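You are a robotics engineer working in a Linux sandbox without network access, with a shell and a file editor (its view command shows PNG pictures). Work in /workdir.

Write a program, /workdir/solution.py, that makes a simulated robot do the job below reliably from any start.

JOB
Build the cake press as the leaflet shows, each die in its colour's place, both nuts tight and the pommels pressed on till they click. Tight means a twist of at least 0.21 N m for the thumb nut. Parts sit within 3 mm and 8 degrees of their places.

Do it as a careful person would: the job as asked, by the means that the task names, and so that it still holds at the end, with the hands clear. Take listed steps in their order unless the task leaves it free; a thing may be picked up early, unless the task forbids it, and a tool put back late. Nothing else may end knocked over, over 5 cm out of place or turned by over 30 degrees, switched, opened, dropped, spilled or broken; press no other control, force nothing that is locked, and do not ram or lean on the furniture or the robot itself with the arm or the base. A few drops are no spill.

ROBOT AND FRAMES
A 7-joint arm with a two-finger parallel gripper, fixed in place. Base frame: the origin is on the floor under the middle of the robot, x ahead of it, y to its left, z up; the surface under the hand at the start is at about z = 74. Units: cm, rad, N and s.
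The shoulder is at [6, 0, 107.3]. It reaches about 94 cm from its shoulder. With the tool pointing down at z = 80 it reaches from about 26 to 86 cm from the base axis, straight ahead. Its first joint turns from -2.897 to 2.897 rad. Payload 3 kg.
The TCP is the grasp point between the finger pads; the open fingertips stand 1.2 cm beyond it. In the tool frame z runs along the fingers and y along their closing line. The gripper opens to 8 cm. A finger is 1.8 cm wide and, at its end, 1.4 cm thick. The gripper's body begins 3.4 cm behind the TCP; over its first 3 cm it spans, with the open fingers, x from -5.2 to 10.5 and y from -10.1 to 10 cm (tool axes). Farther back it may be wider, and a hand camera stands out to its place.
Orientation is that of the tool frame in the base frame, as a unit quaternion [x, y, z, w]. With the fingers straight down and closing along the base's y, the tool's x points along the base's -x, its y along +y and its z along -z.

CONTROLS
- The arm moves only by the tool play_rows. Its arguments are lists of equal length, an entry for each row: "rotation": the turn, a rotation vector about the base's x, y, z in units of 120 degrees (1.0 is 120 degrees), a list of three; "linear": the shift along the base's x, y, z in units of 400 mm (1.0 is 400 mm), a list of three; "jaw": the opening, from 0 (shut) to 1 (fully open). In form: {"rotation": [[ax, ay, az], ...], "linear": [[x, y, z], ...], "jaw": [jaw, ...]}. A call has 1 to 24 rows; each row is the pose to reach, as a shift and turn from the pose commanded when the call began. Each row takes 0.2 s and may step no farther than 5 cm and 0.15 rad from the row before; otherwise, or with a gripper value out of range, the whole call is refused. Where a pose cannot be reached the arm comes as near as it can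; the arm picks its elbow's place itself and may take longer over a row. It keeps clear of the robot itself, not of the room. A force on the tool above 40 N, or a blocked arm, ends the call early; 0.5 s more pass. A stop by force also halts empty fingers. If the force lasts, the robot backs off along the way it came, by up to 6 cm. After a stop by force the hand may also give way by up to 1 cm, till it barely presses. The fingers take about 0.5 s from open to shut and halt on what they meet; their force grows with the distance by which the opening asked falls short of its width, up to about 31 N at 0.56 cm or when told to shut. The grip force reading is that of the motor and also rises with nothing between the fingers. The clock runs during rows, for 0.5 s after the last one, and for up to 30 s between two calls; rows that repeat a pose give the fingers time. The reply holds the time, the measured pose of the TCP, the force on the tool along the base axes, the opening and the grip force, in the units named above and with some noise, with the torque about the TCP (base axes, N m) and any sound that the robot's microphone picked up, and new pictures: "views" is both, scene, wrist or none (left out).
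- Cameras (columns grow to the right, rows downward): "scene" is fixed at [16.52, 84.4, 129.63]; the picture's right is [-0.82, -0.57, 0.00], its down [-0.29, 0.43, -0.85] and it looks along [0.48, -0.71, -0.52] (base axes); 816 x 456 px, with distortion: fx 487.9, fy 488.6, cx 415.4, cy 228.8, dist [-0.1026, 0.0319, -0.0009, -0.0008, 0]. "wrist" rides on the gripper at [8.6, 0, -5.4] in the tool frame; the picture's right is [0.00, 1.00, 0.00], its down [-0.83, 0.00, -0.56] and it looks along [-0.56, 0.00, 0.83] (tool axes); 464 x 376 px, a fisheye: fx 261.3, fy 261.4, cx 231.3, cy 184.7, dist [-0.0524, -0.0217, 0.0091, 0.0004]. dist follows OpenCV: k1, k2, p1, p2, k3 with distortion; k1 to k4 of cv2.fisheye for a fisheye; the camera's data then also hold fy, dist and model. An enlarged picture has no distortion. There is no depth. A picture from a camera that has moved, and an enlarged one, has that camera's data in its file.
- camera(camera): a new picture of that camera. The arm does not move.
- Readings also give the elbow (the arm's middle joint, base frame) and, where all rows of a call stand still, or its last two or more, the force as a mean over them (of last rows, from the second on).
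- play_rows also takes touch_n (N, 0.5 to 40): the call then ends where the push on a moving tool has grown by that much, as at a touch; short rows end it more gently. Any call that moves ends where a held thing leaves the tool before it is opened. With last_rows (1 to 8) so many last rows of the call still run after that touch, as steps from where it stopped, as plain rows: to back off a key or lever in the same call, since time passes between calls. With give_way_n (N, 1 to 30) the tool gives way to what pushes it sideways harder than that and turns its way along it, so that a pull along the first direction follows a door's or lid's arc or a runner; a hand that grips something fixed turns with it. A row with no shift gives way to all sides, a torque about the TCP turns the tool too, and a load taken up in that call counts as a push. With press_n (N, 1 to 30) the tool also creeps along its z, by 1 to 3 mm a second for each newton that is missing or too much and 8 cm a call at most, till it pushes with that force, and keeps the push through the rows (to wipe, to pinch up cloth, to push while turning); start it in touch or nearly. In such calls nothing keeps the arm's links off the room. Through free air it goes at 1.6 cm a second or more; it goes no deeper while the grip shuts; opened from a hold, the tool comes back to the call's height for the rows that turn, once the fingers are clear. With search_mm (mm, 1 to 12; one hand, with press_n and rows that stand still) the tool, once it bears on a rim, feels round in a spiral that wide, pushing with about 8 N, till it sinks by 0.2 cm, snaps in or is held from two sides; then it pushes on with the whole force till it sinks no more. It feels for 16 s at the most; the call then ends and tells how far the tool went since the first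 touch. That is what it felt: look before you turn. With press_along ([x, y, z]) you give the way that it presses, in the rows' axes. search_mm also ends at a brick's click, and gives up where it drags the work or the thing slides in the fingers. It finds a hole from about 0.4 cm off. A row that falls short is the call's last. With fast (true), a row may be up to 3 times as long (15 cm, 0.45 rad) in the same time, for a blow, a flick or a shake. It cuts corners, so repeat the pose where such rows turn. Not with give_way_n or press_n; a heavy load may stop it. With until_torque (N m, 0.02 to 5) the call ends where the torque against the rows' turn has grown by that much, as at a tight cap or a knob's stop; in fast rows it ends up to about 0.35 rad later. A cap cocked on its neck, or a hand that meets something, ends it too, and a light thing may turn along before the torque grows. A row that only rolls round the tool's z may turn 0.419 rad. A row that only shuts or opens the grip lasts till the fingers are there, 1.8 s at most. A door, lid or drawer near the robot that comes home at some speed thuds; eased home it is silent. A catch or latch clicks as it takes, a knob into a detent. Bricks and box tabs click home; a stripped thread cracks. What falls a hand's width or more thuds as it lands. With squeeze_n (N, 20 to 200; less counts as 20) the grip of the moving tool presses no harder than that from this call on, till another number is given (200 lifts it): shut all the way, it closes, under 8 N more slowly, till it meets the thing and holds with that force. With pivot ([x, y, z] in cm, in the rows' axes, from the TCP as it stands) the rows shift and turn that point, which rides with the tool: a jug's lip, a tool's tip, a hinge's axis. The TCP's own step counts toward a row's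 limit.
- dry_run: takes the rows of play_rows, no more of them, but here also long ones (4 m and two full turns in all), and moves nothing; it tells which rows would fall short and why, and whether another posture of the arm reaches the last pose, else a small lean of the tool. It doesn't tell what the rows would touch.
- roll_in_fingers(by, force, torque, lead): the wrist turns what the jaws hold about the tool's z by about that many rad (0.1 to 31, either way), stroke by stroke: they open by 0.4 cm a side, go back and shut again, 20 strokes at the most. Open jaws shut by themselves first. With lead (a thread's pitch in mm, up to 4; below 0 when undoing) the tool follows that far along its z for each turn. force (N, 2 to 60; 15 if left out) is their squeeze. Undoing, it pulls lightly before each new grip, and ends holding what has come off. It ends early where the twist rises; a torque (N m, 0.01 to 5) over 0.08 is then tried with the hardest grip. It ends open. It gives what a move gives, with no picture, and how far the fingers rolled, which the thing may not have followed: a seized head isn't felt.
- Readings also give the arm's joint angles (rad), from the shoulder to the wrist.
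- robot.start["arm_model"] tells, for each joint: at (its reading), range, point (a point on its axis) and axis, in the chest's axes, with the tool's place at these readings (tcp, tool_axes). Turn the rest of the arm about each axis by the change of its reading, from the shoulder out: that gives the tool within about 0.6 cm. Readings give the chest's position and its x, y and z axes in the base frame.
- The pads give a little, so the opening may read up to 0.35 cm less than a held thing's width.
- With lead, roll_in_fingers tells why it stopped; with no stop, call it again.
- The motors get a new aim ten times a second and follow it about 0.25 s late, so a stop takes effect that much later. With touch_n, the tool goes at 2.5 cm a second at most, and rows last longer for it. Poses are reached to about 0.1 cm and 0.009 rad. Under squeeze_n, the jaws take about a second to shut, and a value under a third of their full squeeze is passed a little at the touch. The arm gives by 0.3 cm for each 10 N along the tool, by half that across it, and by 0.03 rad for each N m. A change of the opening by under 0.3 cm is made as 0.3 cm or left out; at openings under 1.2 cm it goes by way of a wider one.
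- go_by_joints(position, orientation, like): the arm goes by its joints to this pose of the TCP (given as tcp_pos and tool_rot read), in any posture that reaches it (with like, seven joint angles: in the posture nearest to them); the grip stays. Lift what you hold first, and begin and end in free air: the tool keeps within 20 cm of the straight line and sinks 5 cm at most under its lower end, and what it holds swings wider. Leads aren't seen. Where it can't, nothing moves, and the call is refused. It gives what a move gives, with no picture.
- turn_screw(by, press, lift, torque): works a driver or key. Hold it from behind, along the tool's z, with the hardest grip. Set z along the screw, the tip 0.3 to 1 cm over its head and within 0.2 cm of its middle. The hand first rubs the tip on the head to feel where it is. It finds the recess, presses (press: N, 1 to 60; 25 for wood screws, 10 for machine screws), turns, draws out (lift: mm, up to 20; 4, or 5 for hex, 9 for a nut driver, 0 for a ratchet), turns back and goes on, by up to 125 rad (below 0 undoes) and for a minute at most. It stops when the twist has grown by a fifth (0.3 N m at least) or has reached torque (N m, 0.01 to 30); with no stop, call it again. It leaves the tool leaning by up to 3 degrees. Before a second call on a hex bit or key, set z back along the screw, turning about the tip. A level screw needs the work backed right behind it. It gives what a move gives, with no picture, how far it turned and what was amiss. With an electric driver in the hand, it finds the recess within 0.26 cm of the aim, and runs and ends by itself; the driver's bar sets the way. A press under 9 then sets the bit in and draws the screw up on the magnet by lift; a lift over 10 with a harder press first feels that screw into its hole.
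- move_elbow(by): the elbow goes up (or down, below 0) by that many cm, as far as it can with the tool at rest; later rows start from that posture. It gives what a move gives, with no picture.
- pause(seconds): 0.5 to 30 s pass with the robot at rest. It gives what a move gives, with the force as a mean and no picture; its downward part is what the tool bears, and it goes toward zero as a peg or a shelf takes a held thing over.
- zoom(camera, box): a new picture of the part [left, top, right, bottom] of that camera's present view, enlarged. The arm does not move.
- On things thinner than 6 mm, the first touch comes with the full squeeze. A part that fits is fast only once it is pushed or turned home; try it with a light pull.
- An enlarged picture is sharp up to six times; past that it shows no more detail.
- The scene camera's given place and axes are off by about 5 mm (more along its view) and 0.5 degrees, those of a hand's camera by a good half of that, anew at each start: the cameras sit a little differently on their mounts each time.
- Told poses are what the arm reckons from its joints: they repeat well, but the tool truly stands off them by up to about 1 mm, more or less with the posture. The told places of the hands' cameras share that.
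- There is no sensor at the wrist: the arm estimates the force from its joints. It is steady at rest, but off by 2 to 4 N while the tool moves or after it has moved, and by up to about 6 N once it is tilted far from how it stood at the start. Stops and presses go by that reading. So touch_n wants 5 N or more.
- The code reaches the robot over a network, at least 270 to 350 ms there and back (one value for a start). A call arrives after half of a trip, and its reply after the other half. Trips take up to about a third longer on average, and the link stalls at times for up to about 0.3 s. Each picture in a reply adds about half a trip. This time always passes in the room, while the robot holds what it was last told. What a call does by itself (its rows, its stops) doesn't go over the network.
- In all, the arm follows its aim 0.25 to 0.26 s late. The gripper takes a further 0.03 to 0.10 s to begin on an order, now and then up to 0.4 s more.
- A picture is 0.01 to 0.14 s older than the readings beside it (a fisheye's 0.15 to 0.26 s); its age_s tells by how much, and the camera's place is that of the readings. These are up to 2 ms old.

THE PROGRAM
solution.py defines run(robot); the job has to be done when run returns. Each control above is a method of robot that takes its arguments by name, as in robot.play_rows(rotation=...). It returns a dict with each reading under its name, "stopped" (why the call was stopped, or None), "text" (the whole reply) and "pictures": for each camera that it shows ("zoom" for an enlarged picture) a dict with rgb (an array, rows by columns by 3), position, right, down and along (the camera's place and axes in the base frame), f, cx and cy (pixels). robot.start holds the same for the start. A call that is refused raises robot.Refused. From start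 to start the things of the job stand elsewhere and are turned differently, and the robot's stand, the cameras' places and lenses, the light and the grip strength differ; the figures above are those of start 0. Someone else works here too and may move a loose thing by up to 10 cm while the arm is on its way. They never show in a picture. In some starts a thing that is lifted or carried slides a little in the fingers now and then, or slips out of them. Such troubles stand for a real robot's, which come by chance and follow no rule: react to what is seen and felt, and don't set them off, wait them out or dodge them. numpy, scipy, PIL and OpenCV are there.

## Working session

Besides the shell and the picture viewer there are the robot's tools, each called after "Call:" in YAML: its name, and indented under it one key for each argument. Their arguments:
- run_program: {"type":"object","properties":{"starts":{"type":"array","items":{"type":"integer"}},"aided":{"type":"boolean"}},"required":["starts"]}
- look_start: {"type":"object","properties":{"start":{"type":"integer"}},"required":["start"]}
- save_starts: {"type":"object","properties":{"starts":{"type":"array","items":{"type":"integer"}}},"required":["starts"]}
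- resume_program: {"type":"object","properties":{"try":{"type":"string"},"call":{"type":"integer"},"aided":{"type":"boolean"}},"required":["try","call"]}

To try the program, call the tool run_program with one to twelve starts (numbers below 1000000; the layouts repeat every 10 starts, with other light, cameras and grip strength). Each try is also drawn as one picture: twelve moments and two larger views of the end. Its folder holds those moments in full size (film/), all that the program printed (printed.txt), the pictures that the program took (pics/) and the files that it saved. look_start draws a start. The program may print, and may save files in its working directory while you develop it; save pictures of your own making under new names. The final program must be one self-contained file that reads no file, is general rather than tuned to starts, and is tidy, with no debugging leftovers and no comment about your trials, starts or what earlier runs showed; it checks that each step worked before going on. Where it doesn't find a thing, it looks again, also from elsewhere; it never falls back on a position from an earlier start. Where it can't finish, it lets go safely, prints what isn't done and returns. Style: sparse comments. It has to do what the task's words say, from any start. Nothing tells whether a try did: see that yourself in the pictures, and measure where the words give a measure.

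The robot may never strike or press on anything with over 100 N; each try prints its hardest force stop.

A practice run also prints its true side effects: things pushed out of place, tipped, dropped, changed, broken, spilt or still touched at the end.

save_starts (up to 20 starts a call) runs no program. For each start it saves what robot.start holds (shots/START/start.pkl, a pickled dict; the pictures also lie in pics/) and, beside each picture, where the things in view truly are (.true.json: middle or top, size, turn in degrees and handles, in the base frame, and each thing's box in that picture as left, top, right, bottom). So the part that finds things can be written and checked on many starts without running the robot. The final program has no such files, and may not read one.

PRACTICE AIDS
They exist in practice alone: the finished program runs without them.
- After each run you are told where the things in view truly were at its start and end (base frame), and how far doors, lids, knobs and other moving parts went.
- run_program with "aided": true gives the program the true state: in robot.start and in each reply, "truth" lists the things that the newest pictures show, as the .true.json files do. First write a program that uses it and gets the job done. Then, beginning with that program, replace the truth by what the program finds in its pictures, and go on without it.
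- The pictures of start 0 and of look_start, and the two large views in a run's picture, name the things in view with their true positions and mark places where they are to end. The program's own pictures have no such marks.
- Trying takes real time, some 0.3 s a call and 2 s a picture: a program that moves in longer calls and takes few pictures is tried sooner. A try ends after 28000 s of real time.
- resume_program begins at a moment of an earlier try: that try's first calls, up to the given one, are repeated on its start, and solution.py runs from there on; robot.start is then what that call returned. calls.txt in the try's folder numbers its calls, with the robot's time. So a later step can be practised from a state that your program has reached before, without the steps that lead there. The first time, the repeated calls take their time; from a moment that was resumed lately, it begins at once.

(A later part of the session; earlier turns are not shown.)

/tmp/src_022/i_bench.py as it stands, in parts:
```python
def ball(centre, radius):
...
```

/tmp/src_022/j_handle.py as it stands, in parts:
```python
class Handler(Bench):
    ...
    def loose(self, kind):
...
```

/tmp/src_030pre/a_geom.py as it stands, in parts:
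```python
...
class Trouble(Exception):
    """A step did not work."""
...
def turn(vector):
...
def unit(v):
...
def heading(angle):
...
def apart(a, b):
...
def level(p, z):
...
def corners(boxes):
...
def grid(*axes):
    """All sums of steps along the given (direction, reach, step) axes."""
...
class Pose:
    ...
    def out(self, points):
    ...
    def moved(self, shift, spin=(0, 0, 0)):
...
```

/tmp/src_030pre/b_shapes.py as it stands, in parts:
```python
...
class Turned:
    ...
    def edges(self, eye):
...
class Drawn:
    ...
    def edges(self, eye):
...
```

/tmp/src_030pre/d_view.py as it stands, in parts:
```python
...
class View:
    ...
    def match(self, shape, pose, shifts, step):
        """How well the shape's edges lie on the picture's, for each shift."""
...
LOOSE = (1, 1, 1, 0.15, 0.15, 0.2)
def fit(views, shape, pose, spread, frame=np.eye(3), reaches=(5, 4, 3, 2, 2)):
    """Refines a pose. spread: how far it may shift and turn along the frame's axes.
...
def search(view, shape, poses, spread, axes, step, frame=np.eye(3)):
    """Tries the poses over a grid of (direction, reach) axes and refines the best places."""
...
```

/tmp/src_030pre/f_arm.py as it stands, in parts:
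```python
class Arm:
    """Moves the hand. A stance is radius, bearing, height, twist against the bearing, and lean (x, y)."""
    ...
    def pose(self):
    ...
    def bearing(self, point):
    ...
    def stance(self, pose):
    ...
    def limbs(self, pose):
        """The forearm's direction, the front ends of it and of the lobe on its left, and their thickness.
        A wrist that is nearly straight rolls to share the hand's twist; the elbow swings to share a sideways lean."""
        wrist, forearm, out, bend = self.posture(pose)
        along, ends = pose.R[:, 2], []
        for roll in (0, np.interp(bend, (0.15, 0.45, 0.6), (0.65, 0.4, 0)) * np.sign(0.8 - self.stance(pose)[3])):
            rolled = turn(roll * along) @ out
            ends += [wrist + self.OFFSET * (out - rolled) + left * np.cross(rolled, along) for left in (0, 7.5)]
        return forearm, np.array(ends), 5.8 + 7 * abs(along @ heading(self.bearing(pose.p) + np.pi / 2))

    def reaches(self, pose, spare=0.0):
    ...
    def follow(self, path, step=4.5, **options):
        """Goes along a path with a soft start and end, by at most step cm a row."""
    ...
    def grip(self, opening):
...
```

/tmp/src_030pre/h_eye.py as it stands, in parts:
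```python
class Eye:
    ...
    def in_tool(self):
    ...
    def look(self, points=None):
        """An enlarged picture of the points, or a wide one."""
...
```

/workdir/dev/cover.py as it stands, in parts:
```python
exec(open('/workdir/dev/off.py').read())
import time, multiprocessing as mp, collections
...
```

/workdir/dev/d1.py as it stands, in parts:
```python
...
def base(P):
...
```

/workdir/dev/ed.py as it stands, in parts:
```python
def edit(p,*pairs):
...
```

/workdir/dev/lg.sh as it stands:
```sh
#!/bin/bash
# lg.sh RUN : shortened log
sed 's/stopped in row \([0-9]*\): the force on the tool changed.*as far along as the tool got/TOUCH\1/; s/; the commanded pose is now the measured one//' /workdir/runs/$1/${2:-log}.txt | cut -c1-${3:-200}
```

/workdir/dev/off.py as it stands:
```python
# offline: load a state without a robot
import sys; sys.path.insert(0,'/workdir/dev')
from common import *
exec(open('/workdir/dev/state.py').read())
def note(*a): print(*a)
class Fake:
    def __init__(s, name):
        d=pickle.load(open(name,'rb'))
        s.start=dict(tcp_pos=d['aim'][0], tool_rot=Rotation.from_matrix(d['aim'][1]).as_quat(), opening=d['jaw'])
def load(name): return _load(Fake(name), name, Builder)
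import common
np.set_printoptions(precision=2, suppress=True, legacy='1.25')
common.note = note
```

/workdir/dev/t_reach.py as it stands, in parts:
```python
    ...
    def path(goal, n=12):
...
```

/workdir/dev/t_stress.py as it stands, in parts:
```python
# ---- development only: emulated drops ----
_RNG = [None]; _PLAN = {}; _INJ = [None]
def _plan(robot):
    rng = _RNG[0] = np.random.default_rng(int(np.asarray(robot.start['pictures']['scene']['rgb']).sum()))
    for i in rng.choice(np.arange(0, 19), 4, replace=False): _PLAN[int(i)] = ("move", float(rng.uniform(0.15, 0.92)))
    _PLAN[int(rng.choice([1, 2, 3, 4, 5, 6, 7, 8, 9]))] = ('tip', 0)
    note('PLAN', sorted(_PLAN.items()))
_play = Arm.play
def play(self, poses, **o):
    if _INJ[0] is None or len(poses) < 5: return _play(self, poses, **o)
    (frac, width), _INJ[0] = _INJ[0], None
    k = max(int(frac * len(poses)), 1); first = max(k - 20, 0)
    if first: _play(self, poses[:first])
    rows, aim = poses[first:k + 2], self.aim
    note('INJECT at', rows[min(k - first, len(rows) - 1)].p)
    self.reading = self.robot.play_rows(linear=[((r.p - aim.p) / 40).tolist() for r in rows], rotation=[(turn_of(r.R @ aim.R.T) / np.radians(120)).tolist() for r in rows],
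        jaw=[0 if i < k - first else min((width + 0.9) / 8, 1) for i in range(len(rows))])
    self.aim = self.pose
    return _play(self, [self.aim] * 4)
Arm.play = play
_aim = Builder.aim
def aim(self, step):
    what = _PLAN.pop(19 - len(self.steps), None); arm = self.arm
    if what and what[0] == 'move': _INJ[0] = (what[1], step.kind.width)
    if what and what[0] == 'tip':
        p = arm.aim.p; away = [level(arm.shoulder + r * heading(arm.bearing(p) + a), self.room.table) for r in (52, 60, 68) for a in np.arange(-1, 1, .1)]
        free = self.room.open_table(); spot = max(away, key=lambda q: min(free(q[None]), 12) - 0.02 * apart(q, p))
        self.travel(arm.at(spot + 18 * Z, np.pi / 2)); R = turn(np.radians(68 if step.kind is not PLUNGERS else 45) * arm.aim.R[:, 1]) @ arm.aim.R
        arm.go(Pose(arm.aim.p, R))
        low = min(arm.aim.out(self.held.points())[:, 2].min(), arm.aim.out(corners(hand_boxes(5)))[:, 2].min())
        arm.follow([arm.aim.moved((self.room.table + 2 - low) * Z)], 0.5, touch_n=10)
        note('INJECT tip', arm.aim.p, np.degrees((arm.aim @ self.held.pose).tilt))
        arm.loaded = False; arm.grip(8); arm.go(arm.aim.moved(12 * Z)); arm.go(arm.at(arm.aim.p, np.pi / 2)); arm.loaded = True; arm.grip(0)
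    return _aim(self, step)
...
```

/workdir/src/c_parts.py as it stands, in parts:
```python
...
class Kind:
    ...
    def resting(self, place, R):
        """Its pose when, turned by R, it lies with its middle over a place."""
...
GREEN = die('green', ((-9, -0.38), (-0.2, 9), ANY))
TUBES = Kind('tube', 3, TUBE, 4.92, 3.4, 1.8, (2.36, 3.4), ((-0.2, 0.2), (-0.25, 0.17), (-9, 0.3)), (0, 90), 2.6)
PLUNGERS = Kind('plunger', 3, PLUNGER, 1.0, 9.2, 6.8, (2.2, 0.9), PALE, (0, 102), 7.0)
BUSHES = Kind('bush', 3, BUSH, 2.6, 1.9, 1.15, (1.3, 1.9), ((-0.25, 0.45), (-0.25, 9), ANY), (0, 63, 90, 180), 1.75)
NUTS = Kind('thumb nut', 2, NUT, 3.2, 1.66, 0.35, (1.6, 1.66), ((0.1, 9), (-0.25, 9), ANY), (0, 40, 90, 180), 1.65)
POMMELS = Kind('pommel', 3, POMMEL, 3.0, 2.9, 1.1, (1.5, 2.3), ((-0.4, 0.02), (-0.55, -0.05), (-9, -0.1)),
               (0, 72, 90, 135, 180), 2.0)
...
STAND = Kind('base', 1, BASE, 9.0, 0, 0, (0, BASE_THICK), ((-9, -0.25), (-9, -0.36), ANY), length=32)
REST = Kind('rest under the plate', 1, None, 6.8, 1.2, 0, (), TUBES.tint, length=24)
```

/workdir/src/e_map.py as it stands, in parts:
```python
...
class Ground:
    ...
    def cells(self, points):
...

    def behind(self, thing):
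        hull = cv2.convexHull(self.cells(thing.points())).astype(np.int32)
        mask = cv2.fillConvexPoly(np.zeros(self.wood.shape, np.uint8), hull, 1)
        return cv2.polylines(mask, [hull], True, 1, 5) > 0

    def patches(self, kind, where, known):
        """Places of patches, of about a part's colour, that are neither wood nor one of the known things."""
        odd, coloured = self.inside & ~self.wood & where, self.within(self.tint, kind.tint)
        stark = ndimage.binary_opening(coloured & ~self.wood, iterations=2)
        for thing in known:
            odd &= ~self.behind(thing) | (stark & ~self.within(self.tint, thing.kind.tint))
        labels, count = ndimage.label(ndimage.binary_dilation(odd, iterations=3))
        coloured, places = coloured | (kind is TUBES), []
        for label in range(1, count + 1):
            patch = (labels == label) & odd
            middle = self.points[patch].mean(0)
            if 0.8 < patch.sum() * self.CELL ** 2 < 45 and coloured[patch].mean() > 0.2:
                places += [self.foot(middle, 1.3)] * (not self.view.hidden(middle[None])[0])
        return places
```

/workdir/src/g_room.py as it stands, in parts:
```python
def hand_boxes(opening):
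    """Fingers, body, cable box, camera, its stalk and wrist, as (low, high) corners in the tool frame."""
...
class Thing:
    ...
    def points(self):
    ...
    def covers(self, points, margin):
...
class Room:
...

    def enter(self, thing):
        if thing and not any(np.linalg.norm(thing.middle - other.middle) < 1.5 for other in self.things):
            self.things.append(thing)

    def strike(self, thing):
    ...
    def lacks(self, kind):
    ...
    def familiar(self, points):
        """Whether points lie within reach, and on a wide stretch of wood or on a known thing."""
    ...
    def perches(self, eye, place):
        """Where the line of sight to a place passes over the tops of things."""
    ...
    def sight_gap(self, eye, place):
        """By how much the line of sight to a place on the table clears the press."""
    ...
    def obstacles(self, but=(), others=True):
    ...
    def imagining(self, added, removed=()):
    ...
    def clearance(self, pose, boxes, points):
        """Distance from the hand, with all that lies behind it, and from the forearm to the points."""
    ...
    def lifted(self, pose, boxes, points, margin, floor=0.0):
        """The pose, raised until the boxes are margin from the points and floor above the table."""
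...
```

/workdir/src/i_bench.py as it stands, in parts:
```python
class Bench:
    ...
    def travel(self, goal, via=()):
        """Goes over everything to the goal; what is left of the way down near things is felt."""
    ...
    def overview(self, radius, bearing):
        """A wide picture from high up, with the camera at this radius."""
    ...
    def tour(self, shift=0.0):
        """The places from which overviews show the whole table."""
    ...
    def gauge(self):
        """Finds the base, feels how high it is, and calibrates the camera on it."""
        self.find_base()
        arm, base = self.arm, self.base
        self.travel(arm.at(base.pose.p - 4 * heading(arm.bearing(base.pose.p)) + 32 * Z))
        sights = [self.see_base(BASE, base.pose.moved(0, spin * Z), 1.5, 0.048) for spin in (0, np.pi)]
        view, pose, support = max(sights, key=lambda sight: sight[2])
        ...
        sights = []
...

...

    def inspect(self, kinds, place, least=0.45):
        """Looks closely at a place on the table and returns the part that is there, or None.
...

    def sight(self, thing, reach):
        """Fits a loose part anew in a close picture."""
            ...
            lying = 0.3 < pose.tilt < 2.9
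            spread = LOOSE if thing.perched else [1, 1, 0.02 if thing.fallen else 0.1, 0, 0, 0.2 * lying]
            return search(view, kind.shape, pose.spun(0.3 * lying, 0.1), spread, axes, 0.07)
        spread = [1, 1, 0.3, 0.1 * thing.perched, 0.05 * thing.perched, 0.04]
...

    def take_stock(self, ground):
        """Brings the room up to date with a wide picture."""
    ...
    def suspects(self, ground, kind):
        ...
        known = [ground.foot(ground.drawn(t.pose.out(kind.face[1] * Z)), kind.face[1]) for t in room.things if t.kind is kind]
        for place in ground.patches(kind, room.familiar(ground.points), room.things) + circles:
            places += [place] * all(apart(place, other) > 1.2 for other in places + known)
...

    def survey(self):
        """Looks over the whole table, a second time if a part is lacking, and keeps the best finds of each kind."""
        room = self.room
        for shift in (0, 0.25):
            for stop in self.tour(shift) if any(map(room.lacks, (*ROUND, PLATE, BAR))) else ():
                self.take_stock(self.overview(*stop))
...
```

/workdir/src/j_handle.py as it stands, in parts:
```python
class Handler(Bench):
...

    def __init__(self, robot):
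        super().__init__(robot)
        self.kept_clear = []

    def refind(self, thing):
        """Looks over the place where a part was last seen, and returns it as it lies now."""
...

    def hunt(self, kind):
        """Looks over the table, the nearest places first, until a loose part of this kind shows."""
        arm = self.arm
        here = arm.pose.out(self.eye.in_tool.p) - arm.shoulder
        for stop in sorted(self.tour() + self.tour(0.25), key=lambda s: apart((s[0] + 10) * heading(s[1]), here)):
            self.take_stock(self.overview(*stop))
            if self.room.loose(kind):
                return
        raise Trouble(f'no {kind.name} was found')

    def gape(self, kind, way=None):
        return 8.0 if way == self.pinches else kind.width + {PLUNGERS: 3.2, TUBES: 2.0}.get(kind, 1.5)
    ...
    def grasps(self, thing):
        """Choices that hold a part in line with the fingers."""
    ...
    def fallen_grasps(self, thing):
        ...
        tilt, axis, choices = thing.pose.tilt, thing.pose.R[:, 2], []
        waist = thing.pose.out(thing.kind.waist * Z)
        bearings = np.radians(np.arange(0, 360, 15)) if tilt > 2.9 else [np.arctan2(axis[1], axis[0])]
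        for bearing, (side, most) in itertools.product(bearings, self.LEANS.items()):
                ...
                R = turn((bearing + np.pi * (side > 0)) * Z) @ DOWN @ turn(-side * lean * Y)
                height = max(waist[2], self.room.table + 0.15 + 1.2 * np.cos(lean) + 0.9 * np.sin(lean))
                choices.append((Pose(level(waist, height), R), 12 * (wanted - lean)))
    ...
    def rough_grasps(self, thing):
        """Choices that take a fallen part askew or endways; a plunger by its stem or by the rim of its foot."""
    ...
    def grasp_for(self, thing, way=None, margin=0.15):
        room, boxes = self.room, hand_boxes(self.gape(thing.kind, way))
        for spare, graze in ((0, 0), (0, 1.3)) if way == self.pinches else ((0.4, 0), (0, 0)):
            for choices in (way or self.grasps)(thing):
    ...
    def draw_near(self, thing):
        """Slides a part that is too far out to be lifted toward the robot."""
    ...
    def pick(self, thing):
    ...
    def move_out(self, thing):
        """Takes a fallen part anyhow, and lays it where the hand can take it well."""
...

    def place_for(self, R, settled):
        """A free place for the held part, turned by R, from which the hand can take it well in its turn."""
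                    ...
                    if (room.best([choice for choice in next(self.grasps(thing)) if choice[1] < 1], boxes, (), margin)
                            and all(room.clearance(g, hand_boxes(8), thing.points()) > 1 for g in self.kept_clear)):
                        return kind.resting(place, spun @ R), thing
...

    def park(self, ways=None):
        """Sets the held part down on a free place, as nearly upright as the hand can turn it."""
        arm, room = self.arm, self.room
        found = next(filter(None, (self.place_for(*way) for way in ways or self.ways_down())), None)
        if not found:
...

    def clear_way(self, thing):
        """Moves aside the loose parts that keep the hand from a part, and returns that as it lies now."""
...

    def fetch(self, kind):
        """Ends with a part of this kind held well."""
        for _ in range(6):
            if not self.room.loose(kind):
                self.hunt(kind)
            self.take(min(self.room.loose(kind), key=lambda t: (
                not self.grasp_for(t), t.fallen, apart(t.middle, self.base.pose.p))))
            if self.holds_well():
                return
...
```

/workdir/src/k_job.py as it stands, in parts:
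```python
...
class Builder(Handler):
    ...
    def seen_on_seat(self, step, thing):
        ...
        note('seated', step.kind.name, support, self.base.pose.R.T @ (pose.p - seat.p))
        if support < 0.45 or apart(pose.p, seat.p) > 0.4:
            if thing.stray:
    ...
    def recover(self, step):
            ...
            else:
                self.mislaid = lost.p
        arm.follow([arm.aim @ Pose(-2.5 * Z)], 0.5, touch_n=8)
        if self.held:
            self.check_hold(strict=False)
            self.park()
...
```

```bash
cd /workdir; dev/lg.sh 030_start36 log 200 | grep -n -B14 -A10 "force\|TOUCH.*TROUBLE\|TROUBLE the arm" | grep -v "set down\|feel" | head -70; echo; dev/lg.sh 030_start37 log 220 | tail -42
```

```text
23-#71 inspect [16.41 -77.031 74.02] [[plunger 0 0.92 144]]
24-#73 card 0.926 [58.52 -63.51 0] -42
25-#73 make room guide bar [32.9 -39.343 74.02]
26-#76 slab guide bar 0.864 1 [33.018 -39.304 73.968][-0 -0 46.46] False
27-#79 sight guide bar 1 [0.002 -0.063 0.013] [0 -0 0.08] [101.97 -0 -0]
28-#82 sight guide bar 0.945 [-0.047 -0.06 0.038] [0 -0 0.004] [102.091 -0 -0]
29-#85 grip 3.57 30.6
30-#87 hold guide bar 0.949 [-0.078 -0.025 1.479] [-0.004 -0.025 0.007] [0.036 0.075 -0.004] 3.57
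31-#87 park [22.491 -40.871 74.042] 0.083 0 [90.891 0 -0]
32-#90 hold guide bar 0.949 [-0.084 -0.031 1.486] [-0.006 -0.005 0.007] [-0.023 -0.115 -0.08] 3.57
34-#93 make room pommel [30.801 -84.32 74.003]
35-#101 sight pommel 1 [0.058 -0.034 -0.016] [-0 0 0] [179.261 -32.982 -9.694]
36-#104 grip 2.82 31.1
37:#105 TROUBLE the arm was stopped: stopped in row 5: the arm was blocked (forearm on something outside)
38-#106 make room pommel [30.859 -84.354 73.988]
39-#110 inspect [30.885 -84.444 74.02] [[pommel 90 0.14 -45] [pommel 0 0.12 -47] [pommel 135 0.2 -65]]
40-#111 inspect [32.032 -57.535 74.02] [[pommel 19 0.44 -10 ^ [33.314 -57.317 75.771]] [pommel 163 0.48 -15 ^ [32.984 -56.866 76.51]] [pommel 7 0.34 -22 ^ [31.044 -58.961 76.612]]]
41-#114 sight pommel 0.843 [0.001 -0.024 -0.013] [0 -0 -0] [-25 0 -0]
42-#117 grip 2.86 30.7
43-#119 hold pommel 0.938 [0.082 -0.032 2.194] [0.073 -0.033 -0.09] [-0.056 -0.373 -0.001] 2.86
44-#119 park [3.781 -74.084 74.022] 0.143 0 [-24.937 0 -0]
45-#122 hold pommel 0.922 [0.062 -0.039 2.216] [-0.02 -0.007 0.022] [0.117 0.093 0.001] 2.86
47-#125 STEP state00.pkl
--
52-#134 sight bed plate 0.997 [0.028 -0.035 -0.009] [-0 0 0.034] [94.639 -0 -0]
53-#137 sight bed plate 0.98 [-0.008 -0.042 0.025] [-0 0 -0.02] [94.672 -0 -0]
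54-#140 grip 5.75 31
55-#142 hold bed plate 0.895 [0.02 -0.026 1.297] [-0.013 -0.026 0.031] [0.063 0.149 0.023] 5.75
56-#142 INJECT at [47.867 -54.948 87.073]
57-#144 TROUBLE the part slipped out of the fingers
58-#148 slab bed plate 0.732 1 [46.754 -54.294 75.326][7.52 0.74 171.96] True
59-#151 slab bed plate 0.743 1 [46.721 -54.264 75.338][7.57 0.61 171.93] True
60-#154 sight bed plate 1 [0.039 -0.037 0.027] [0.927 -0.045 -0.036] [45.136 -0.059 5.048]
61-#157 sight bed plate 1 [-0.035 -0.035 -0.032] [-0.122 -0.027 -0.014] [45.145 0.869 5.003]
62-#160 grip 5.75 31
63-#162 hold bed plate 0.93 [-0.003 -0.03 1.343] [-0.02 -0.03 -0.01] [0.095 0.036 0.009] 5.75
64-#164 hold bed plate 0.791 [0.019 -0.032 1.339] [0.022 -0.001 -0.004] [-0.028 -0.163 -0.031] 5.75
65-#167 lowered bed plate 6.051 [0.004 -0.009 6.051] [0 2 0.6]
66:#168 searched -0.139 [-0.057 0.131 -0.139] stopped in row 3: the force on the tool passed its limit at 40 N (the readings are from after the stop)
67-#171 seated bed plate 1 [-0.042 -0.1 -0.023]
68-#171 STEP state01.pkl
69-#177 sight red die 0.915 [-0.061 -0.012 0.07] [0 0 -0] [15 0 -0]
70-#180 grip 4.25 30.8
71-#182 hold red die 0.954 [0.013 -0.044 2.109] [0.016 -0.041 -0.006] [-0.052 0.325 -0] 4.25
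72-#182 INJECT at [36.48 -43.544 81.187]
73-#184 TROUBLE the part slipped out of the fingers
74-#189 inspect [35.181 -42.507 74.02] [[red die 0 0.83 85] [red die 180 0.58 38] [red die 90 0.34 -21]]
75-#190 inspect [28.028 -59.189 74.02] [[pommel 72 0.6 20] [pommel 135 0.51 16] [pommel 21 0.66 14 ^ [28.225 -60.729 73.971]]]
76-#194 inspect [35.014 -42.265 74.02] [[red die 0 0.84 88] [red die 180 0.58 38] [red die 90 0.29 -44]]

#629 inspect [61.098 8.528 73.98] [[thumb nut 90 0.68 39] [thumb nut 3 0.75 32 ^ [62.935 8.808 76.376]] [thumb nut 3 0.74 31 ^ [63.001 8.815 76.454]]]
#633 inspect [59.699 9.89 73.98] [[thumb nut 40 0.26 -30] [thumb nut 0 0.19 -41] [thumb nut 90 0.17 -66]]
#634 inspect [75.825 10.382 73.98] [[thumb nut 1 0.78 37 ^ [73.734 10.101 76.117]] [thumb nut 89 0.76 34 ^ [71.263 8.76 80.984]] [thumb nut 90 0.77 27 ^ [75.114 11.277 77.157]]]
#637 sight thumb nut 0.508 [0.558 0.408 0.19] [-0.432 -3.37 0.01] [165 1.691 14.801]
#640 grip 0 33.1
#641 TROUBLE the grasp missed the thumb nut
#645 inspect [74.142 11.611 73.98] [[thumb nut 90 0.45 -1] [thumb nut 90 0.46 -15 ^ [73.66 9.744 76.808]] [thumb nut 40 0.17 -42]]
#646 inspect [64.499 15.049 73.98] [[thumb nut 91 0.78 38 ^ [64.89 11.869 80.915]] [thumb nut 3 0.76 33 ^ [65.39 13.316 76.444]] [thumb nut 2 0.74 31 ^ [65.345 13.418 76.323]]]
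#649 inspect [69.395 12.94 73.98] [[thumb nut 90 0.58 4 ^ [67.343 12.561 77.092]] [thumb nut 90 0.51 -5 ^ [66.107 12.361 78.678]] [thumb nut 90 0.47 -14 ^ [65.601 13.087 80.73]]]
#650 inspect [73.065 15.448 73.98] [[thumb nut 178 0.89 84 ^ [66.8 13.755 84.263]] [thumb nut 178 0.85 74 ^ [66.992 13.803 84.023]] [thumb nut 0 0.89 54 ^ [66.683 13.721 82.201]]]
#652 sight thumb nut 0.853 [-0.092 -0.002 0.272] [-1.099 1.874 -0.047] [77.253 4.833 -0]
#655 grip 3.59 42.6
#656 TROUBLE the grasp missed the thumb nut
#660 inspect [73.012 15.095 73.98] [[thumb nut 178 0.9 86 ^ [67.417 13.643 84.242]] [thumb nut 179 0.86 76 ^ [67.556 13.671 84.063]] [thumb nut 1 0.87 50 ^ [67.294 13.612 82.188]]]
#662 sight thumb nut 0.831 [-0.085 0.014 0.272] [-0.674 1.766 -0.032] [77.482 4.833 -0]
#665 grip 3.59 42.9
#666 TROUBLE the grasp missed the thumb nut
#670 inspect [73.567 14.98 73.98] [[thumb nut 178 0.92 91 ^ [67.479 13.607 84.21]] [thumb nut 179 0.88 82 ^ [67.585 13.628 84.078]] [thumb nut 1 0.88 51 ^ [67.33 13.572 82.191]]]
#671 inspect [74.172 14.626 73.98] [[thumb nut 178 0.91 90 ^ [67.432 13.604 84.285]] [thumb nut 179 0.87 79 ^ [67.549 13.628 84.131]] [thumb nut 1 0.89 53 ^ [67.306 13.573 82.237]]]
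#673 sight thumb nut 0.835 [-0.122 0.021 0.233] [2.162 1.596 0.144] [77.524 4.833 -0]
#676 grip 3.62 43.2
#677 TROUBLE the grasp missed the thumb nut
#681 inspect [73.485 14.966 73.98] [[thumb nut 178 0.92 92 ^ [67.39 13.636 84.265]] [thumb nut 179 0.86 78 ^ [67.532 13.666 84.08]] [thumb nut 1 0.89 53 ^ [67.262 13.605 82.22]]]
#682 inspect [74.07 14.76 73.98] [[thumb nut 178 0.92 91 ^ [67.429 13.64 84.203]] [thumb nut 180 0.87 80 ^ [67.519 13.659 84.086]] [thumb nut 1 0.89 53 ^ [67.288 13.605 82.179]]]
#684 sight thumb nut 0.831 [-0.078 0.037 0.243] [-0.763 1.7 -0.03] [77.481 4.833 -0]
#687 grip 3.62 43.7
#688 TROUBLE the grasp missed the thumb nut
#692 inspect [73.525 15.009 73.98] [[thumb nut 178 0.91 88 ^ [67.506 13.626 84.165]] [thumb nut 179 0.87 78 ^ [67.628 13.652 84.009]] [thumb nut 1 0.87 50 ^ [67.362 13.592 82.142]]]
#693 inspect [74.125 15.173 73.98] [[thumb nut 178 0.92 91 ^ [67.477 13.63 84.221]] [thumb nut 1 0.88 52 ^ [67.337 13.597 82.196]] [thumb nut 170 0.71 41 ^ [68.471 13.833 82.894]]]
#695 sight thumb nut 0.839 [-0.171 0.001 0.27] [2.058 1.679 0.151] [77.512 4.833 -0]
#698 grip 3.62 43.3
#699 TROUBLE the grasp missed the thumb nut
#703 inspect [73.491 14.976 73.98] [[thumb nut 178 0.91 89 ^ [67.46 13.636 84.22]] [thumb nut 179 0.88 81 ^ [67.582 13.661 84.061]] [thumb nut 1 0.87 51 ^ [67.32 13.602 82.194]]]
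#704 inspect [73.991 14.979 73.98] [[thumb nut 178 0.91 89 ^ [67.445 13.636 84.243]] [thumb nut 179 0.87 79 ^ [67.552 13.66 84.105]] [thumb nut 1 0.87 51 ^ [67.328 13.606 82.185]]]
#706 sight thumb nut 0.854 [-0.112 -0.008 0.231] [2.163 1.647 0.153] [77.496 4.833 -0]
#709 grip 3.62 42.8
#710 TROUBLE the grasp missed the thumb nut
#714 inspect [73.479 14.971 73.98] [[thumb nut 178 0.9 86 ^ [67.508 13.628 84.255]] [thumb nut 1 0.87 51 ^ [67.37 13.594 82.229]] [thumb nut 173 0.71 38 ^ [68.621 13.832 82.752]]]
#716 sight thumb nut 0.845 [-0.116 0.031 0.245] [2.316 1.764 0.147] [77.513 4.833 -0]
#719 grip 3.62 43.2
#720 TROUBLE the grasp missed the thumb nut
#722 end 3539.337 309.187
```

```bash
cd /workdir; cp -r src /tmp/src_030; python - <<'E'
import sys; sys.path.insert(0,'/workdir/dev'); from ed import edit
edit('src/f_arm.py',("np.array(ends), 5.8 + 7 *","np.array(ends), 6.3 + 7 *"))
edit('src/k_job.py',
("""                self.mislaid = lost.p
        arm.follow(""","""                self.mislaid = lost.p
        if not self.held and arm.jaw < arm.opening - 0.3:
            arm.grip(arm.opening + 1.2)
        arm.follow("""),
("if support < 0.45 or apart(pose.p, seat.p) > 0.4:","if support < 0.38 or apart(pose.p, seat.p) > 0.4:"))
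edit('src/i_bench.py',("base.pose.moved(0, spin * Z), 1.5, 0.048)","base.pose.moved(0, spin * Z), 2.5, 0.048)"))
edit('src/j_handle.py',
("""        waist = thing.pose.out(thing.kind.waist * Z)
""","""        waist, floor = thing.pose.out(thing.kind.waist * Z), thing.points()[:, 2].min()
"""),
("height = max(waist[2], self.room.table + 0.15 + 1.2","height = max(waist[2], floor + 0.15 + 1.2"),
("""        room, boxes = self.room, hand_boxes(self.gape(thing.kind, way))
        for spare""","""        room = self.room
        boxes = np.vstack([hand_boxes(self.gape(thing.kind, way)), hand_boxes(thing.kind.width)[:4]])
        for spare"""))
s=open('/workdir/src/j_handle.py').read()
a=s.index("    def clear_way(self, thing):"); b=s.index("    def fetch(self, kind):")
s=s[:a]+'''    def clear_way(self, thing, way=None):
        """Moves aside a loose part that keeps the hand from this one; tells whether there was any."""
        room, boxes = self.room, hand_boxes(self.gape(thing.kind, way))
        others = [t for t in room.things if t is not thing and not t.fitted and t.kind not in (STAND, REST)]
        with room.imagining([], others):
            grasp = self.grasp_for(thing, way)
        hands = [grasp.moved(-drag * heading(self.arm.bearing(grasp.p))) for drag in (0, 2.5, 5)[:3 if way else 1] if grasp]
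        for other, hand in itertools.product(others, hands):
            if room.clearance(hand, boxes, other.points()) < 0.6 and self.grasp_for(other):
                note('clear way', other.kind.name, other.pose.p)
                self.take(other)
                self.park(kept_clear=hands)
                return True
        return False

    def take(self, thing):
        """Picks a part up; if need be, it first clears the way to it or brings it where the hand can take it."""
        for _ in range(6):
            thing = self.refind(thing)
            if self.grasp_for(thing):
                break
            if self.clear_way(thing):
                continue
            if thing.fallen and not thing.kind.length and self.grasp_for(thing, self.rough_grasps):
                thing = self.move_out(thing)
            elif thing.kind.length or apart(thing.middle, self.arm.shoulder) < 82:
                break
            elif not self.clear_way(thing, self.pinches):
                self.draw_near(thing)
        self.pick(thing)

'''+s[b:]
open('/workdir/src/j_handle.py','w').write(s)
edit('src/j_handle.py',
("""    def __init__(self, robot):
        super().__init__(robot)
        self.kept_clear = []

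""",""),
("def place_for(self, R, settled):","def place_for(self, R, settled, kept_clear):"),
("> 1 for g in self.kept_clear)","> 1 for g in kept_clear)"),
("def park(self, ways=None):","def park(self, ways=None, kept_clear=()):"),
("(self.place_for(*way) for way in","(self.place_for(*way, kept_clear) for way in"))
E
grep -n "kept_clear" src/*.py dev/*.py; time python dev/cover.py 8
```

```text
src/j_handle.py:231:    def place_for(self, R, settled, kept_clear):
src/j_handle.py:253:                            and all(room.clearance(g, hand_boxes(8), thing.points()) > 1 for g in kept_clear)):
src/j_handle.py:260:    def park(self, ways=None, kept_clear=()):
src/j_handle.py:263:        found = next(filter(None, (self.place_for(*way, kept_clear) for way in ways or self.ways_down())), None)
src/j_handle.py:290:                self.park(kept_clear=hands)
dev/state.py:23:    b.kept_clear = []
card 1.0 [91.5   7.99  0.  ] 0.0
card 1.0 [91.5   7.99  0.  ] 0.0
card 1.0 [91.5   7.99  0.  ] 0.0
card 1.0 [91.5   7.99  0.  ] 0.0
card 1.0 [91.5   7.99  0.  ] 0.0
card 1.0 [91.5   7.99  0.  ] 0.0
card 0.9903614521026611 [85.5  23.51  0.  ] 0.0
card 0.9903614521026611 [85.5  23.51  0.  ] 0.0
card 0.9903614521026611 [85.5  23.51  0.  ] 0.0
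card 0.9903614521026611 [85.5  23.51  0.  ] 0.0
card 0.9903614521026611 [85.5  23.51  0.  ] 0.0
card 0.9903614521026611 [85.5  23.51  0.  ] 0.0
card 1.0 [91.5   7.99  0.  ] 0.0
card 1.0 [91.5   7.99  0.  ] 0.0
card 1.0 [91.5   7.99  0.  ] 0.0
card 1.0 [91.5   7.99  0.  ] 0.0
card 1.0 [91.5   7.99  0.  ] 0.0
card 1.0 [91.5   7.99  0.  ] 0.0
card 0.9903614521026611 [85.5  23.51  0.  ] 0.0
card 0.9903614521026611 [85.5  23.51  0.  ] 0.0
card 0.9903614521026611 [85.5  23.51  0.  ] 0.0
card 0.9903614521026611 [85.5  23.51  0.  ] 0.0
card 0.9903614521026611 [85.5  23.51  0.  ] 0.0
card 0.9903614521026611 [85.5  23.51  0.  ] 0.0
('bush', 0) {'ok': 27, 'NONE': 1}
('bush', 63) {'ok': 36, 'rough': 10}
('bush', 180) {'ok': 21, 'NONE': 1}
('green die', 0) {'ok': 47}
('green die', 180) {'ok': 49}
('plunger', 0) {'ok': 33}
('plunger', 102) {'ok': 39, 'rough': 24}
('pommel', 0) {'ok': 21, 'NONE': 2}
('pommel', 72) {'ok': 31, 'rough': 16, 'NONE': 1}
('pommel', 180) {'ok': 23, 'rough': 2}
('thumb nut', 0) {'ok': 20, 'NONE': 1}
('thumb nut', 40) {'ok': 28, 'rough': 10}
('thumb nut', 180) {'ok': 37}
('tube', 0) {'ok': 30}
('tube', 90) {'ok': 58, 'rough': 8}
('bush', 0, 'NONE', 8.4, -5.9, 51.1, 0, 1, 5.2)
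('bush', 180, 'NONE', 11.4, -6.0, 51.4, 67, 1, 6.4)
('pommel', 0, 'NONE', 0.4, 9.1, 71.1, 0, 0, 6.3)
('pommel', 0, 'NONE', 0.9, -6.7, 50.3, 0, 2, 5.3)
('pommel', 72, 'NONE', 5.6, -6.6, 50.3, -133, 1, 5.4)
('thumb nut', 0, 'NONE', 12.3, 7.2, 64.5, 0, 1, 6.6)
time 0.30225694444444445 6.6
real	2m7.240s
user	4m2.713s
sys	0m0.524s
```

```bash
cd /workdir; cat > /tmp/cv2.py <<'E'
exec(open('/workdir/dev/off.py').read())
common.note=lambda *a:None
RUNS=["029_start27","029_start29","028_start22","028_start23"]
STAGE={GREEN:3,TUBES:6,PLUNGERS:9,BUSHES:13,NUTS:15,POMMELS:18}
_l=Arm.limbs
for kind,tilt,x,y,run in [(BUSHES,0,8.4,-5.9,1),(BUSHES,180,11.4,-6,1),(POMMELS,0,.4,9.1,0),(POMMELS,0,.9,-6.7,2),(NUTS,0,12.3,7.2,1)]:
    b=load(f'/workdir/runs/{RUNS[run]}/state{STAGE[kind]:02d}.pkl'); room=b.room
    room.things=[t for t in room.things if t.fitted or t.kind in (STAND,REST)]
    s=np.sign(apart(b.base.pose.out([x,1,0]),b.arm.shoulder)-apart(b.base.pose.out([x,0,0]),b.arm.shoulder))
    t=Thing(kind,kind.resting(level(b.base.pose.out([x,y*s,0]),room.table),turn(np.radians(tilt)*Y)),stray=True)
    for d in (0,-.15,-.3,-.5):
        Arm.limbs=lambda self,pose:(lambda r:(r[0],r[1],r[2]+d))(_l(self,pose))
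        g=b.grasp_for(t) or (t.fallen and b.grasp_for(t,b.rough_grasps))
        print(kind.name,tilt,x,y,d,g and np.degrees(b.arm.stance(g)[3:]))
E
python /tmp/cv2.py
```

```text
Traceback (most recent call last):
  File "/tmp/cv2.py", line 1, in <module>
    exec(open('/workdir/dev/off.py').read())
    ~~~~^^^^^^^^^^^^^^^^^^^^^^^^^^^^^^^^^^^^
  File "<string>", line 3, in <module>
  File "/workdir/dev/common.py", line 3, in <module>
    exec(compile(src,'src','exec'))
    ~~~~^^^^^^^^^^^^^^^^^^^^^^^^^^^
  File "src", line 6, in <module>
  File "/tmp/cv2.py", line 1, in <module>
    exec(open('/workdir/dev/off.py').read())
    ~~~~^^^^^^^^^^^^^^^^^^^^^^^^^^^^^^^^^^^^
  File "<string>", line 4, in <module>
  File "<string>", line 2, in <module>
NameError: name 'ROUND' is not defined
```

```bash
cd /workdir; mv /tmp/cv2.py /tmp/cov2.py; rm -rf /tmp/__pycache__/cv2*; python /tmp/cov2.py
```

```text
bush 0 8.4 -5.9 0 False
bush 0 8.4 -5.9 -0.15 False
bush 0 8.4 -5.9 -0.3 False
bush 0 8.4 -5.9 -0.5 False
bush 180 11.4 -6 0 None
bush 180 11.4 -6 -0.15 None
bush 180 11.4 -6 -0.3 None
bush 180 11.4 -6 -0.5 None
pommel 0 0.4 9.1 0 False
pommel 0 0.4 9.1 -0.15 False
pommel 0 0.4 9.1 -0.3 False
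pommel 0 0.4 9.1 -0.5 False
pommel 0 0.9 -6.7 0 False
pommel 0 0.9 -6.7 -0.15 False
pommel 0 0.9 -6.7 -0.3 False
pommel 0 0.9 -6.7 -0.5 False
thumb nut 0 12.3 7.2 0 False
thumb nut 0 12.3 7.2 -0.15 False
thumb nut 0 12.3 7.2 -0.3 False
thumb nut 0 12.3 7.2 -0.5 False
```

```bash
cd /workdir; cat > /tmp/cov3.py <<'E'
exec(open('/workdir/dev/off.py').read())
common.note=lambda *a:None
RUNS=["029_start27","029_start29","028_start22","028_start23"]
STAGE={GREEN:3,TUBES:6,PLUNGERS:9,BUSHES:13,NUTS:15,POMMELS:18}
for kind,tilt,x,y,run in [(BUSHES,0,8.4,-5.9,1),(BUSHES,180,11.4,-6,1),(POMMELS,0,.4,9.1,0),(POMMELS,0,.9,-6.7,2),(NUTS,0,12.3,7.2,1)]:
    b=load(f'/workdir/runs/{RUNS[run]}/state{STAGE[kind]:02d}.pkl'); room=b.room
    room.things=[t for t in room.things if t.fitted or t.kind in (STAND,REST)]
    s=np.sign(apart(b.base.pose.out([x,1,0]),b.arm.shoulder)-apart(b.base.pose.out([x,0,0]),b.arm.shoulder))
    t=Thing(kind,kind.resting(level(b.base.pose.out([x,y*s,0]),room.table),turn(np.radians(tilt)*Y)),stray=True)
    known=room.obstacles([t],False)
    for name,boxes in (('open',hand_boxes(b.gape(kind))),('both',np.vstack([hand_boxes(b.gape(kind)), hand_boxes(kind.width)[:4]]))):
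        res=[]
        for choices in itertools.chain(b.grasps(t), b.rough_grasps(t) if t.fallen else []):
            for pose,c in choices:
                low=pose.out(corners(boxes))[:,2].min()
                if low>room.table+.08:
                    res.append((room.clearance(pose,boxes,known[known[:,2]>low-.03]),b.arm.reaches(pose),np.degrees(b.arm.stance(pose)[3:])))
        res.sort(key=lambda r:-r[0])
        print(kind.name,tilt,x,y,name,'best any',res[0],'best reach',next(r for r in res if r[1]))
E
python /tmp/cov3.py
```

```text
bush 0 8.4 -5.9 open best any (0.6425229272799803, False, array([  5.05,   0.29, -14.89])) best reach (-0.10779663088232294, True, array([ 15.  ,   2.87, -14.62]))
bush 0 8.4 -5.9 both best any (0.6425229272799803, False, array([  5.05,   0.29, -14.89])) best reach (-0.10779663088232294, True, array([ 15.  ,   2.87, -14.62]))
bush 180 11.4 -6 open best any (0.8316329366124015, False, array([  5.05,  -0.85, -21.76])) best reach (-0.30323484845504045, True, array([ 65.51,  18.42, -11.61]))
bush 180 11.4 -6 both best any (0.8316329366124015, False, array([  5.05,  -0.85, -21.76])) best reach (-0.4023448065601902, True, array([ 70.  ,  24.45, -12.59]))
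pommel 0 0.4 9.1 open best any (0.08358362285968979, False, array([ 44.72, -29.55,  22.67])) best reach (0.009378261694395484, True, array([-55.  ,  20.28,  18.58]))
pommel 0 0.4 9.1 both best any (0.08358362285968979, False, array([ 44.72, -29.55,  22.67])) best reach (0.009378261694395484, True, array([-55.  ,  20.28,  18.58]))
pommel 0 0.9 -6.7 open best any (1.4179654569467193, False, array([-15.15,  -1.25, -14.84])) best reach (-0.3492966557330863, True, array([ 5.,  0., -0.]))
pommel 0 0.9 -6.7 both best any (1.4179654569467193, False, array([-15.15,  -1.25, -14.84])) best reach (-0.3492966557330863, True, array([ 5.,  0., -0.]))
thumb nut 0 12.3 7.2 open best any (0.29158572493601254, True, array([ 34.75, -13.11,  24.18])) best reach (0.29158572493601254, True, array([ 34.75, -13.11,  24.18]))
thumb nut 0 12.3 7.2 both best any (0.06688596431508387, True, array([ 49.66, -25.62,  27.03])) best reach (0.06688596431508387, True, array([ 49.66, -25.62,  27.03]))
```

```bash
cd /workdir; python - <<'E'
import sys; sys.path.insert(0,'/workdir/dev'); from ed import edit
s=open('/workdir/src/i_bench.py').read()
a=s.index("    def inspect(self, kinds, place, least=0.45):"); b=s.index("    def sight(self, thing, reach):")
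s=s[:a]+'''    def guess(self, view, kind, spot, tilt, reach, perched=False):
        """The part that fits best near a spot at this tilt; a perched one may settle at any height and tilt."""
        count = int(14 * max(kind.shape.radius, kind.height / 2)) + 6 if tilt % 180 else 1
        poses = [kind.resting(spot, turn(2 * np.pi * i / count * Z) @ turn(np.radians(tilt) * Y)) for i in range(count)]
        spread = LOOSE if perched else [1, 1, 0.08, 0, 0, 0.2 * (count > 1)]
        pose, support = search(view, kind.shape, poses, spread, [(X, reach), (Y, reach)], reach / 9)
        return Thing(kind, pose, stray=self.surveyed, support=support, perched=perched)

    def likeliest(self, things, view):
        """Guesses that are not known things, by how many of their edges show beyond what chance would give."""
        def evidence(thing):
            chance = 0.55 if thing.perched else 1 if self.base.covers(thing.pose.p, -0.5) else 0.45
            return (thing.support - chance) * len(view.edges(thing.kind.shape, thing.pose)[0])

        note('  ranked', [(t.kind.name, round(np.degrees(t.pose.tilt)), round(t.support, 2), round(evidence(t)), *['^'] * t.perched, t.middle) for t in sorted(things, key=evidence, reverse=True)[:3]])
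        return sorted((t for t in things if evidence(t) > 15 and self.room.is_new(t)), key=evidence, reverse=True)

    def cross_check(self, view, things):
        """Fits guesses anew, also to a picture from one side, which tells how high they lie."""
        arm, room, home = self.arm, self.room, self.arm.aim
        hands = [home.moved(9 * way) for way in heading(np.arange(8) * np.pi / 4) if arm.reaches(home.moved(9 * way), 1)]
        self.travel(room.lifted(max(hands, default=home, key=lambda hand: min(
            room.sight_gap(hand.out(self.eye.in_tool.p), things[0].middle), 4) - 0.02 * apart(hand.p, things[0].middle)),
            self.boxes(), room.obstacles(), 3))
        other = self.eye.look(np.vstack([ball(t.middle, 1.5 + t.kind.height / 2 + t.kind.shape.radius / 2) for t in things]))
        self.travel(home)
        for thing in things:
            spread = LOOSE if thing.perched else [1, 1, 0.08, 0, 0, 0.2 * (0.3 < thing.pose.tilt < 2.9)]
            shifts = grid((unit(view.pose.p - thing.middle), 2.4 * thing.perched, 0.15))
            shift = shifts[other.match(thing.kind.shape, thing.pose, shifts, 0.15).argmax()]
            thing.pose, thing.support = fit([view, other], thing.kind.shape, thing.pose.moved(shift), spread)
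        return self.likeliest(things, view)

    def inspect(self, kinds, place, least=0.45):
        """Looks closely at a place on the table and returns the part that is there, or None.
        At first all parts stand upright; one that turns up later may lie any way up, and on other things."""
        stray = self.surveyed
        reach = max(1.5, kinds[0].height / 3) if stray else 0.9
        extent = np.vstack([ball(place + k.height / 2 * Z, 0.9 + k.shape.radius) for k in kinds]
                           + [ball(place + k.height * Z, 1.4) for k in kinds]
                           + [ball(place + Z, reach + max(k.shape.radius, k.height / 2)) for k in kinds if stray])
        view = self.eye.look(extent)
        note('inspect', place, [k.name for k in kinds])
        things = self.likeliest([self.guess(view, kind, place, tilt, reach)
                                 for kind in kinds for tilt in (kind.rests if stray else (0,))], view)
        if stray and not (things and things[0].support > 0.8):
            spots = [place + 0.3 * Z, *self.room.perches(view.pose.p, place)]
            things = self.likeliest(things + [self.guess(view, kind, spot, tilt, reach, True) for kind in kinds
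                                              for spot in spots for tilt in np.linspace(0, 180, 9)], view)
            things = things and self.cross_check(view, things[:6])
        return next((thing for thing in things[:1] if thing.support > least), None)

'''+s[b:]
open('/workdir/src/i_bench.py','w').write(s)
edit('src/g_room.py',
("""    def enter(self, thing):
        if thing and not any(np.linalg.norm(thing.middle - other.middle) < 1.5 for other in self.things):
            self.things.append(thing)
""","""    def is_new(self, thing):
        return not any(np.linalg.norm(thing.middle - other.middle) < 1.5 for other in self.things)

    def enter(self, thing):
        if thing:
            self.things.append(thing)
"""))
edit('src/e_map.py',
("""    def behind(self, thing):
        hull = cv2.convexHull(self.cells(thing.points())).astype(np.int32)""","""    def behind(self, points):
        hull = cv2.convexHull(self.cells(points)).astype(np.int32)"""),
("~self.behind(thing) |","~self.behind(thing.points()) |"))
edit('src/i_bench.py',
("""        for place in ground.patches(kind, room.familiar(ground.points), room.things) + circles:""",
"""        where = room.familiar(ground.points) & ~(ground.behind(room.card) if len(room.card) else np.False_)
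        for place in ground.patches(kind, where, room.things) + circles:"""),
("""            spread = LOOSE if thing.perched else [1, 1, 0.02 if thing.fallen else 0.1, 0, 0, 0.2 * lying]
""","""            spread = [1, 1, 0.02 if thing.stray else 0.1, *[0.05 * thing.perched] * 2, 0.2 * lying]
"""))
E
grep -n "def cells" -A3 src/e_map.py
```

```text
88:    def cells(self, points):
89-        return ((self.drawn(points) - self.points[0, 0])[..., :2] / self.CELL).astype(np.float32)
90-
91-    def at(self, points, layer):
```

```bash
cd /workdir; python - <<'E'
import sys; sys.path.insert(0,'/workdir/dev'); from ed import edit
edit('src/i_bench.py',
("""        where = room.familiar(ground.points) & ~(ground.behind(room.card) if len(room.card) else np.False_)
""","""        where = room.familiar(ground.points)
        if len(room.card):
            where &= ~ground.behind(room.card)
"""))
s=open('/workdir/src/j_handle.py').read()
a=s.index("    def hunt(self, kind):"); b=s.index("    def gape(self")
s=s[:a]+'''    def hunt(self, kind):
        """Looks over the table, the nearest places first, for as long as a part of this kind is missing."""
        arm, room = self.arm, self.room
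        here = arm.pose.out(self.eye.in_tool.p) - arm.shoulder
        for stop in sorted(self.tour() + self.tour(0.25), key=lambda s: apart((s[0] + 10) * heading(s[1]), here)):
            if room.lacks(kind) or not room.loose(kind):
                self.take_stock(self.overview(*stop))
        if not room.loose(kind):
            raise Trouble(f'no {kind.name} was found')

'''+s[b:]
open('/workdir/src/j_handle.py','w').write(s)
edit('src/j_handle.py',
("""            if not self.room.loose(kind):
                self.hunt(kind)
            self.take(min(self.room.loose(kind), key=lambda t: (
                not self.grasp_for(t), t.fallen, apart(t.middle, self.base.pose.p))))
""","""            self.hunt(kind)
            self.take(min(self.room.loose(kind), key=lambda t: (
                not t.stray, not self.grasp_for(t), apart(t.middle, self.base.pose.p))))
"""))
s=open('/workdir/dev/t_stress.py').read()
a=s.index("    for i in rng.choice"); b=s.index("    note('PLAN'")
s=s[:a]+"""    for i in range(19):
        if rng.random() < (0.3 if i in (0, 10) else 0.9): _PLAN[i] = ("move", float(rng.uniform(0.62, 0.95)))
"""+s[b:]
s=s.replace("""    self.aim = self.pose
    return _play(self, [self.aim] * 4)
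""","""    self.aim = self.pose
    try: return _play(self, [self.aim] * 4)
    finally:
        truth = self.robot.camera(camera='scene').get('truth') or []
        note('TRUTH', [(t['centre'], t['tilt']) for t in truth if _NAME[0].split()[0] in t['name']])
""").replace("_INJ = [None]","_INJ = [None]; _NAME = ['']").replace("arm = self.arm\n","arm = self.arm; _NAME[0] = step.kind.name\n",1)
open('/workdir/dev/t_torture.py','w').write(s)
E
sed -i '/b.kept_clear/d' dev/state.py; dev/build.sh dev/t_torture.py; sed -n 1,30p dev/t_torture.py
```

```text
# ---- development only: emulated drops ----
_RNG = [None]; _PLAN = {}; _INJ = [None]; _NAME = ['']
def _plan(robot):
    rng = _RNG[0] = np.random.default_rng(int(np.asarray(robot.start['pictures']['scene']['rgb']).sum()))
    for i in range(19):
        if rng.random() < (0.3 if i in (0, 10) else 0.9): _PLAN[i] = ("move", float(rng.uniform(0.62, 0.95)))
    note('PLAN', sorted(_PLAN.items()))
_play = Arm.play
def play(self, poses, **o):
    if _INJ[0] is None or len(poses) < 5: return _play(self, poses, **o)
    (frac, width), _INJ[0] = _INJ[0], None
    k = max(int(frac * len(poses)), 1); first = max(k - 20, 0)
    if first: _play(self, poses[:first])
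    rows, aim = poses[first:k + 2], self.aim
    note('INJECT at', rows[min(k - first, len(rows) - 1)].p)
    self.reading = self.robot.play_rows(linear=[((r.p - aim.p) / 40).tolist() for r in rows], rotation=[(turn_of(r.R @ aim.R.T) / np.radians(120)).tolist() for r in rows],
        jaw=[0 if i < k - first else min((width + 0.9) / 8, 1) for i in range(len(rows))])
    self.aim = self.pose
    try: return _play(self, [self.aim] * 4)
    finally:
        truth = self.robot.camera(camera='scene').get('truth') or []
        note('TRUTH', [(t['centre'], t['tilt']) for t in truth if _NAME[0].split()[0] in t['name']])
Arm.play = play
_aim = Builder.aim
def aim(self, step):
    what = _PLAN.pop(19 - len(self.steps), None); arm = self.arm; _NAME[0] = step.kind.name
    if what and what[0] == 'move': _INJ[0] = (what[1], step.kind.width)
    if what and what[0] == 'tip':
        p = arm.aim.p; away = [level(arm.shoulder + r * heading(arm.bearing(p) + a), self.room.table) for r in (52, 60, 68) for a in np.arange(-1, 1, .1)]
```

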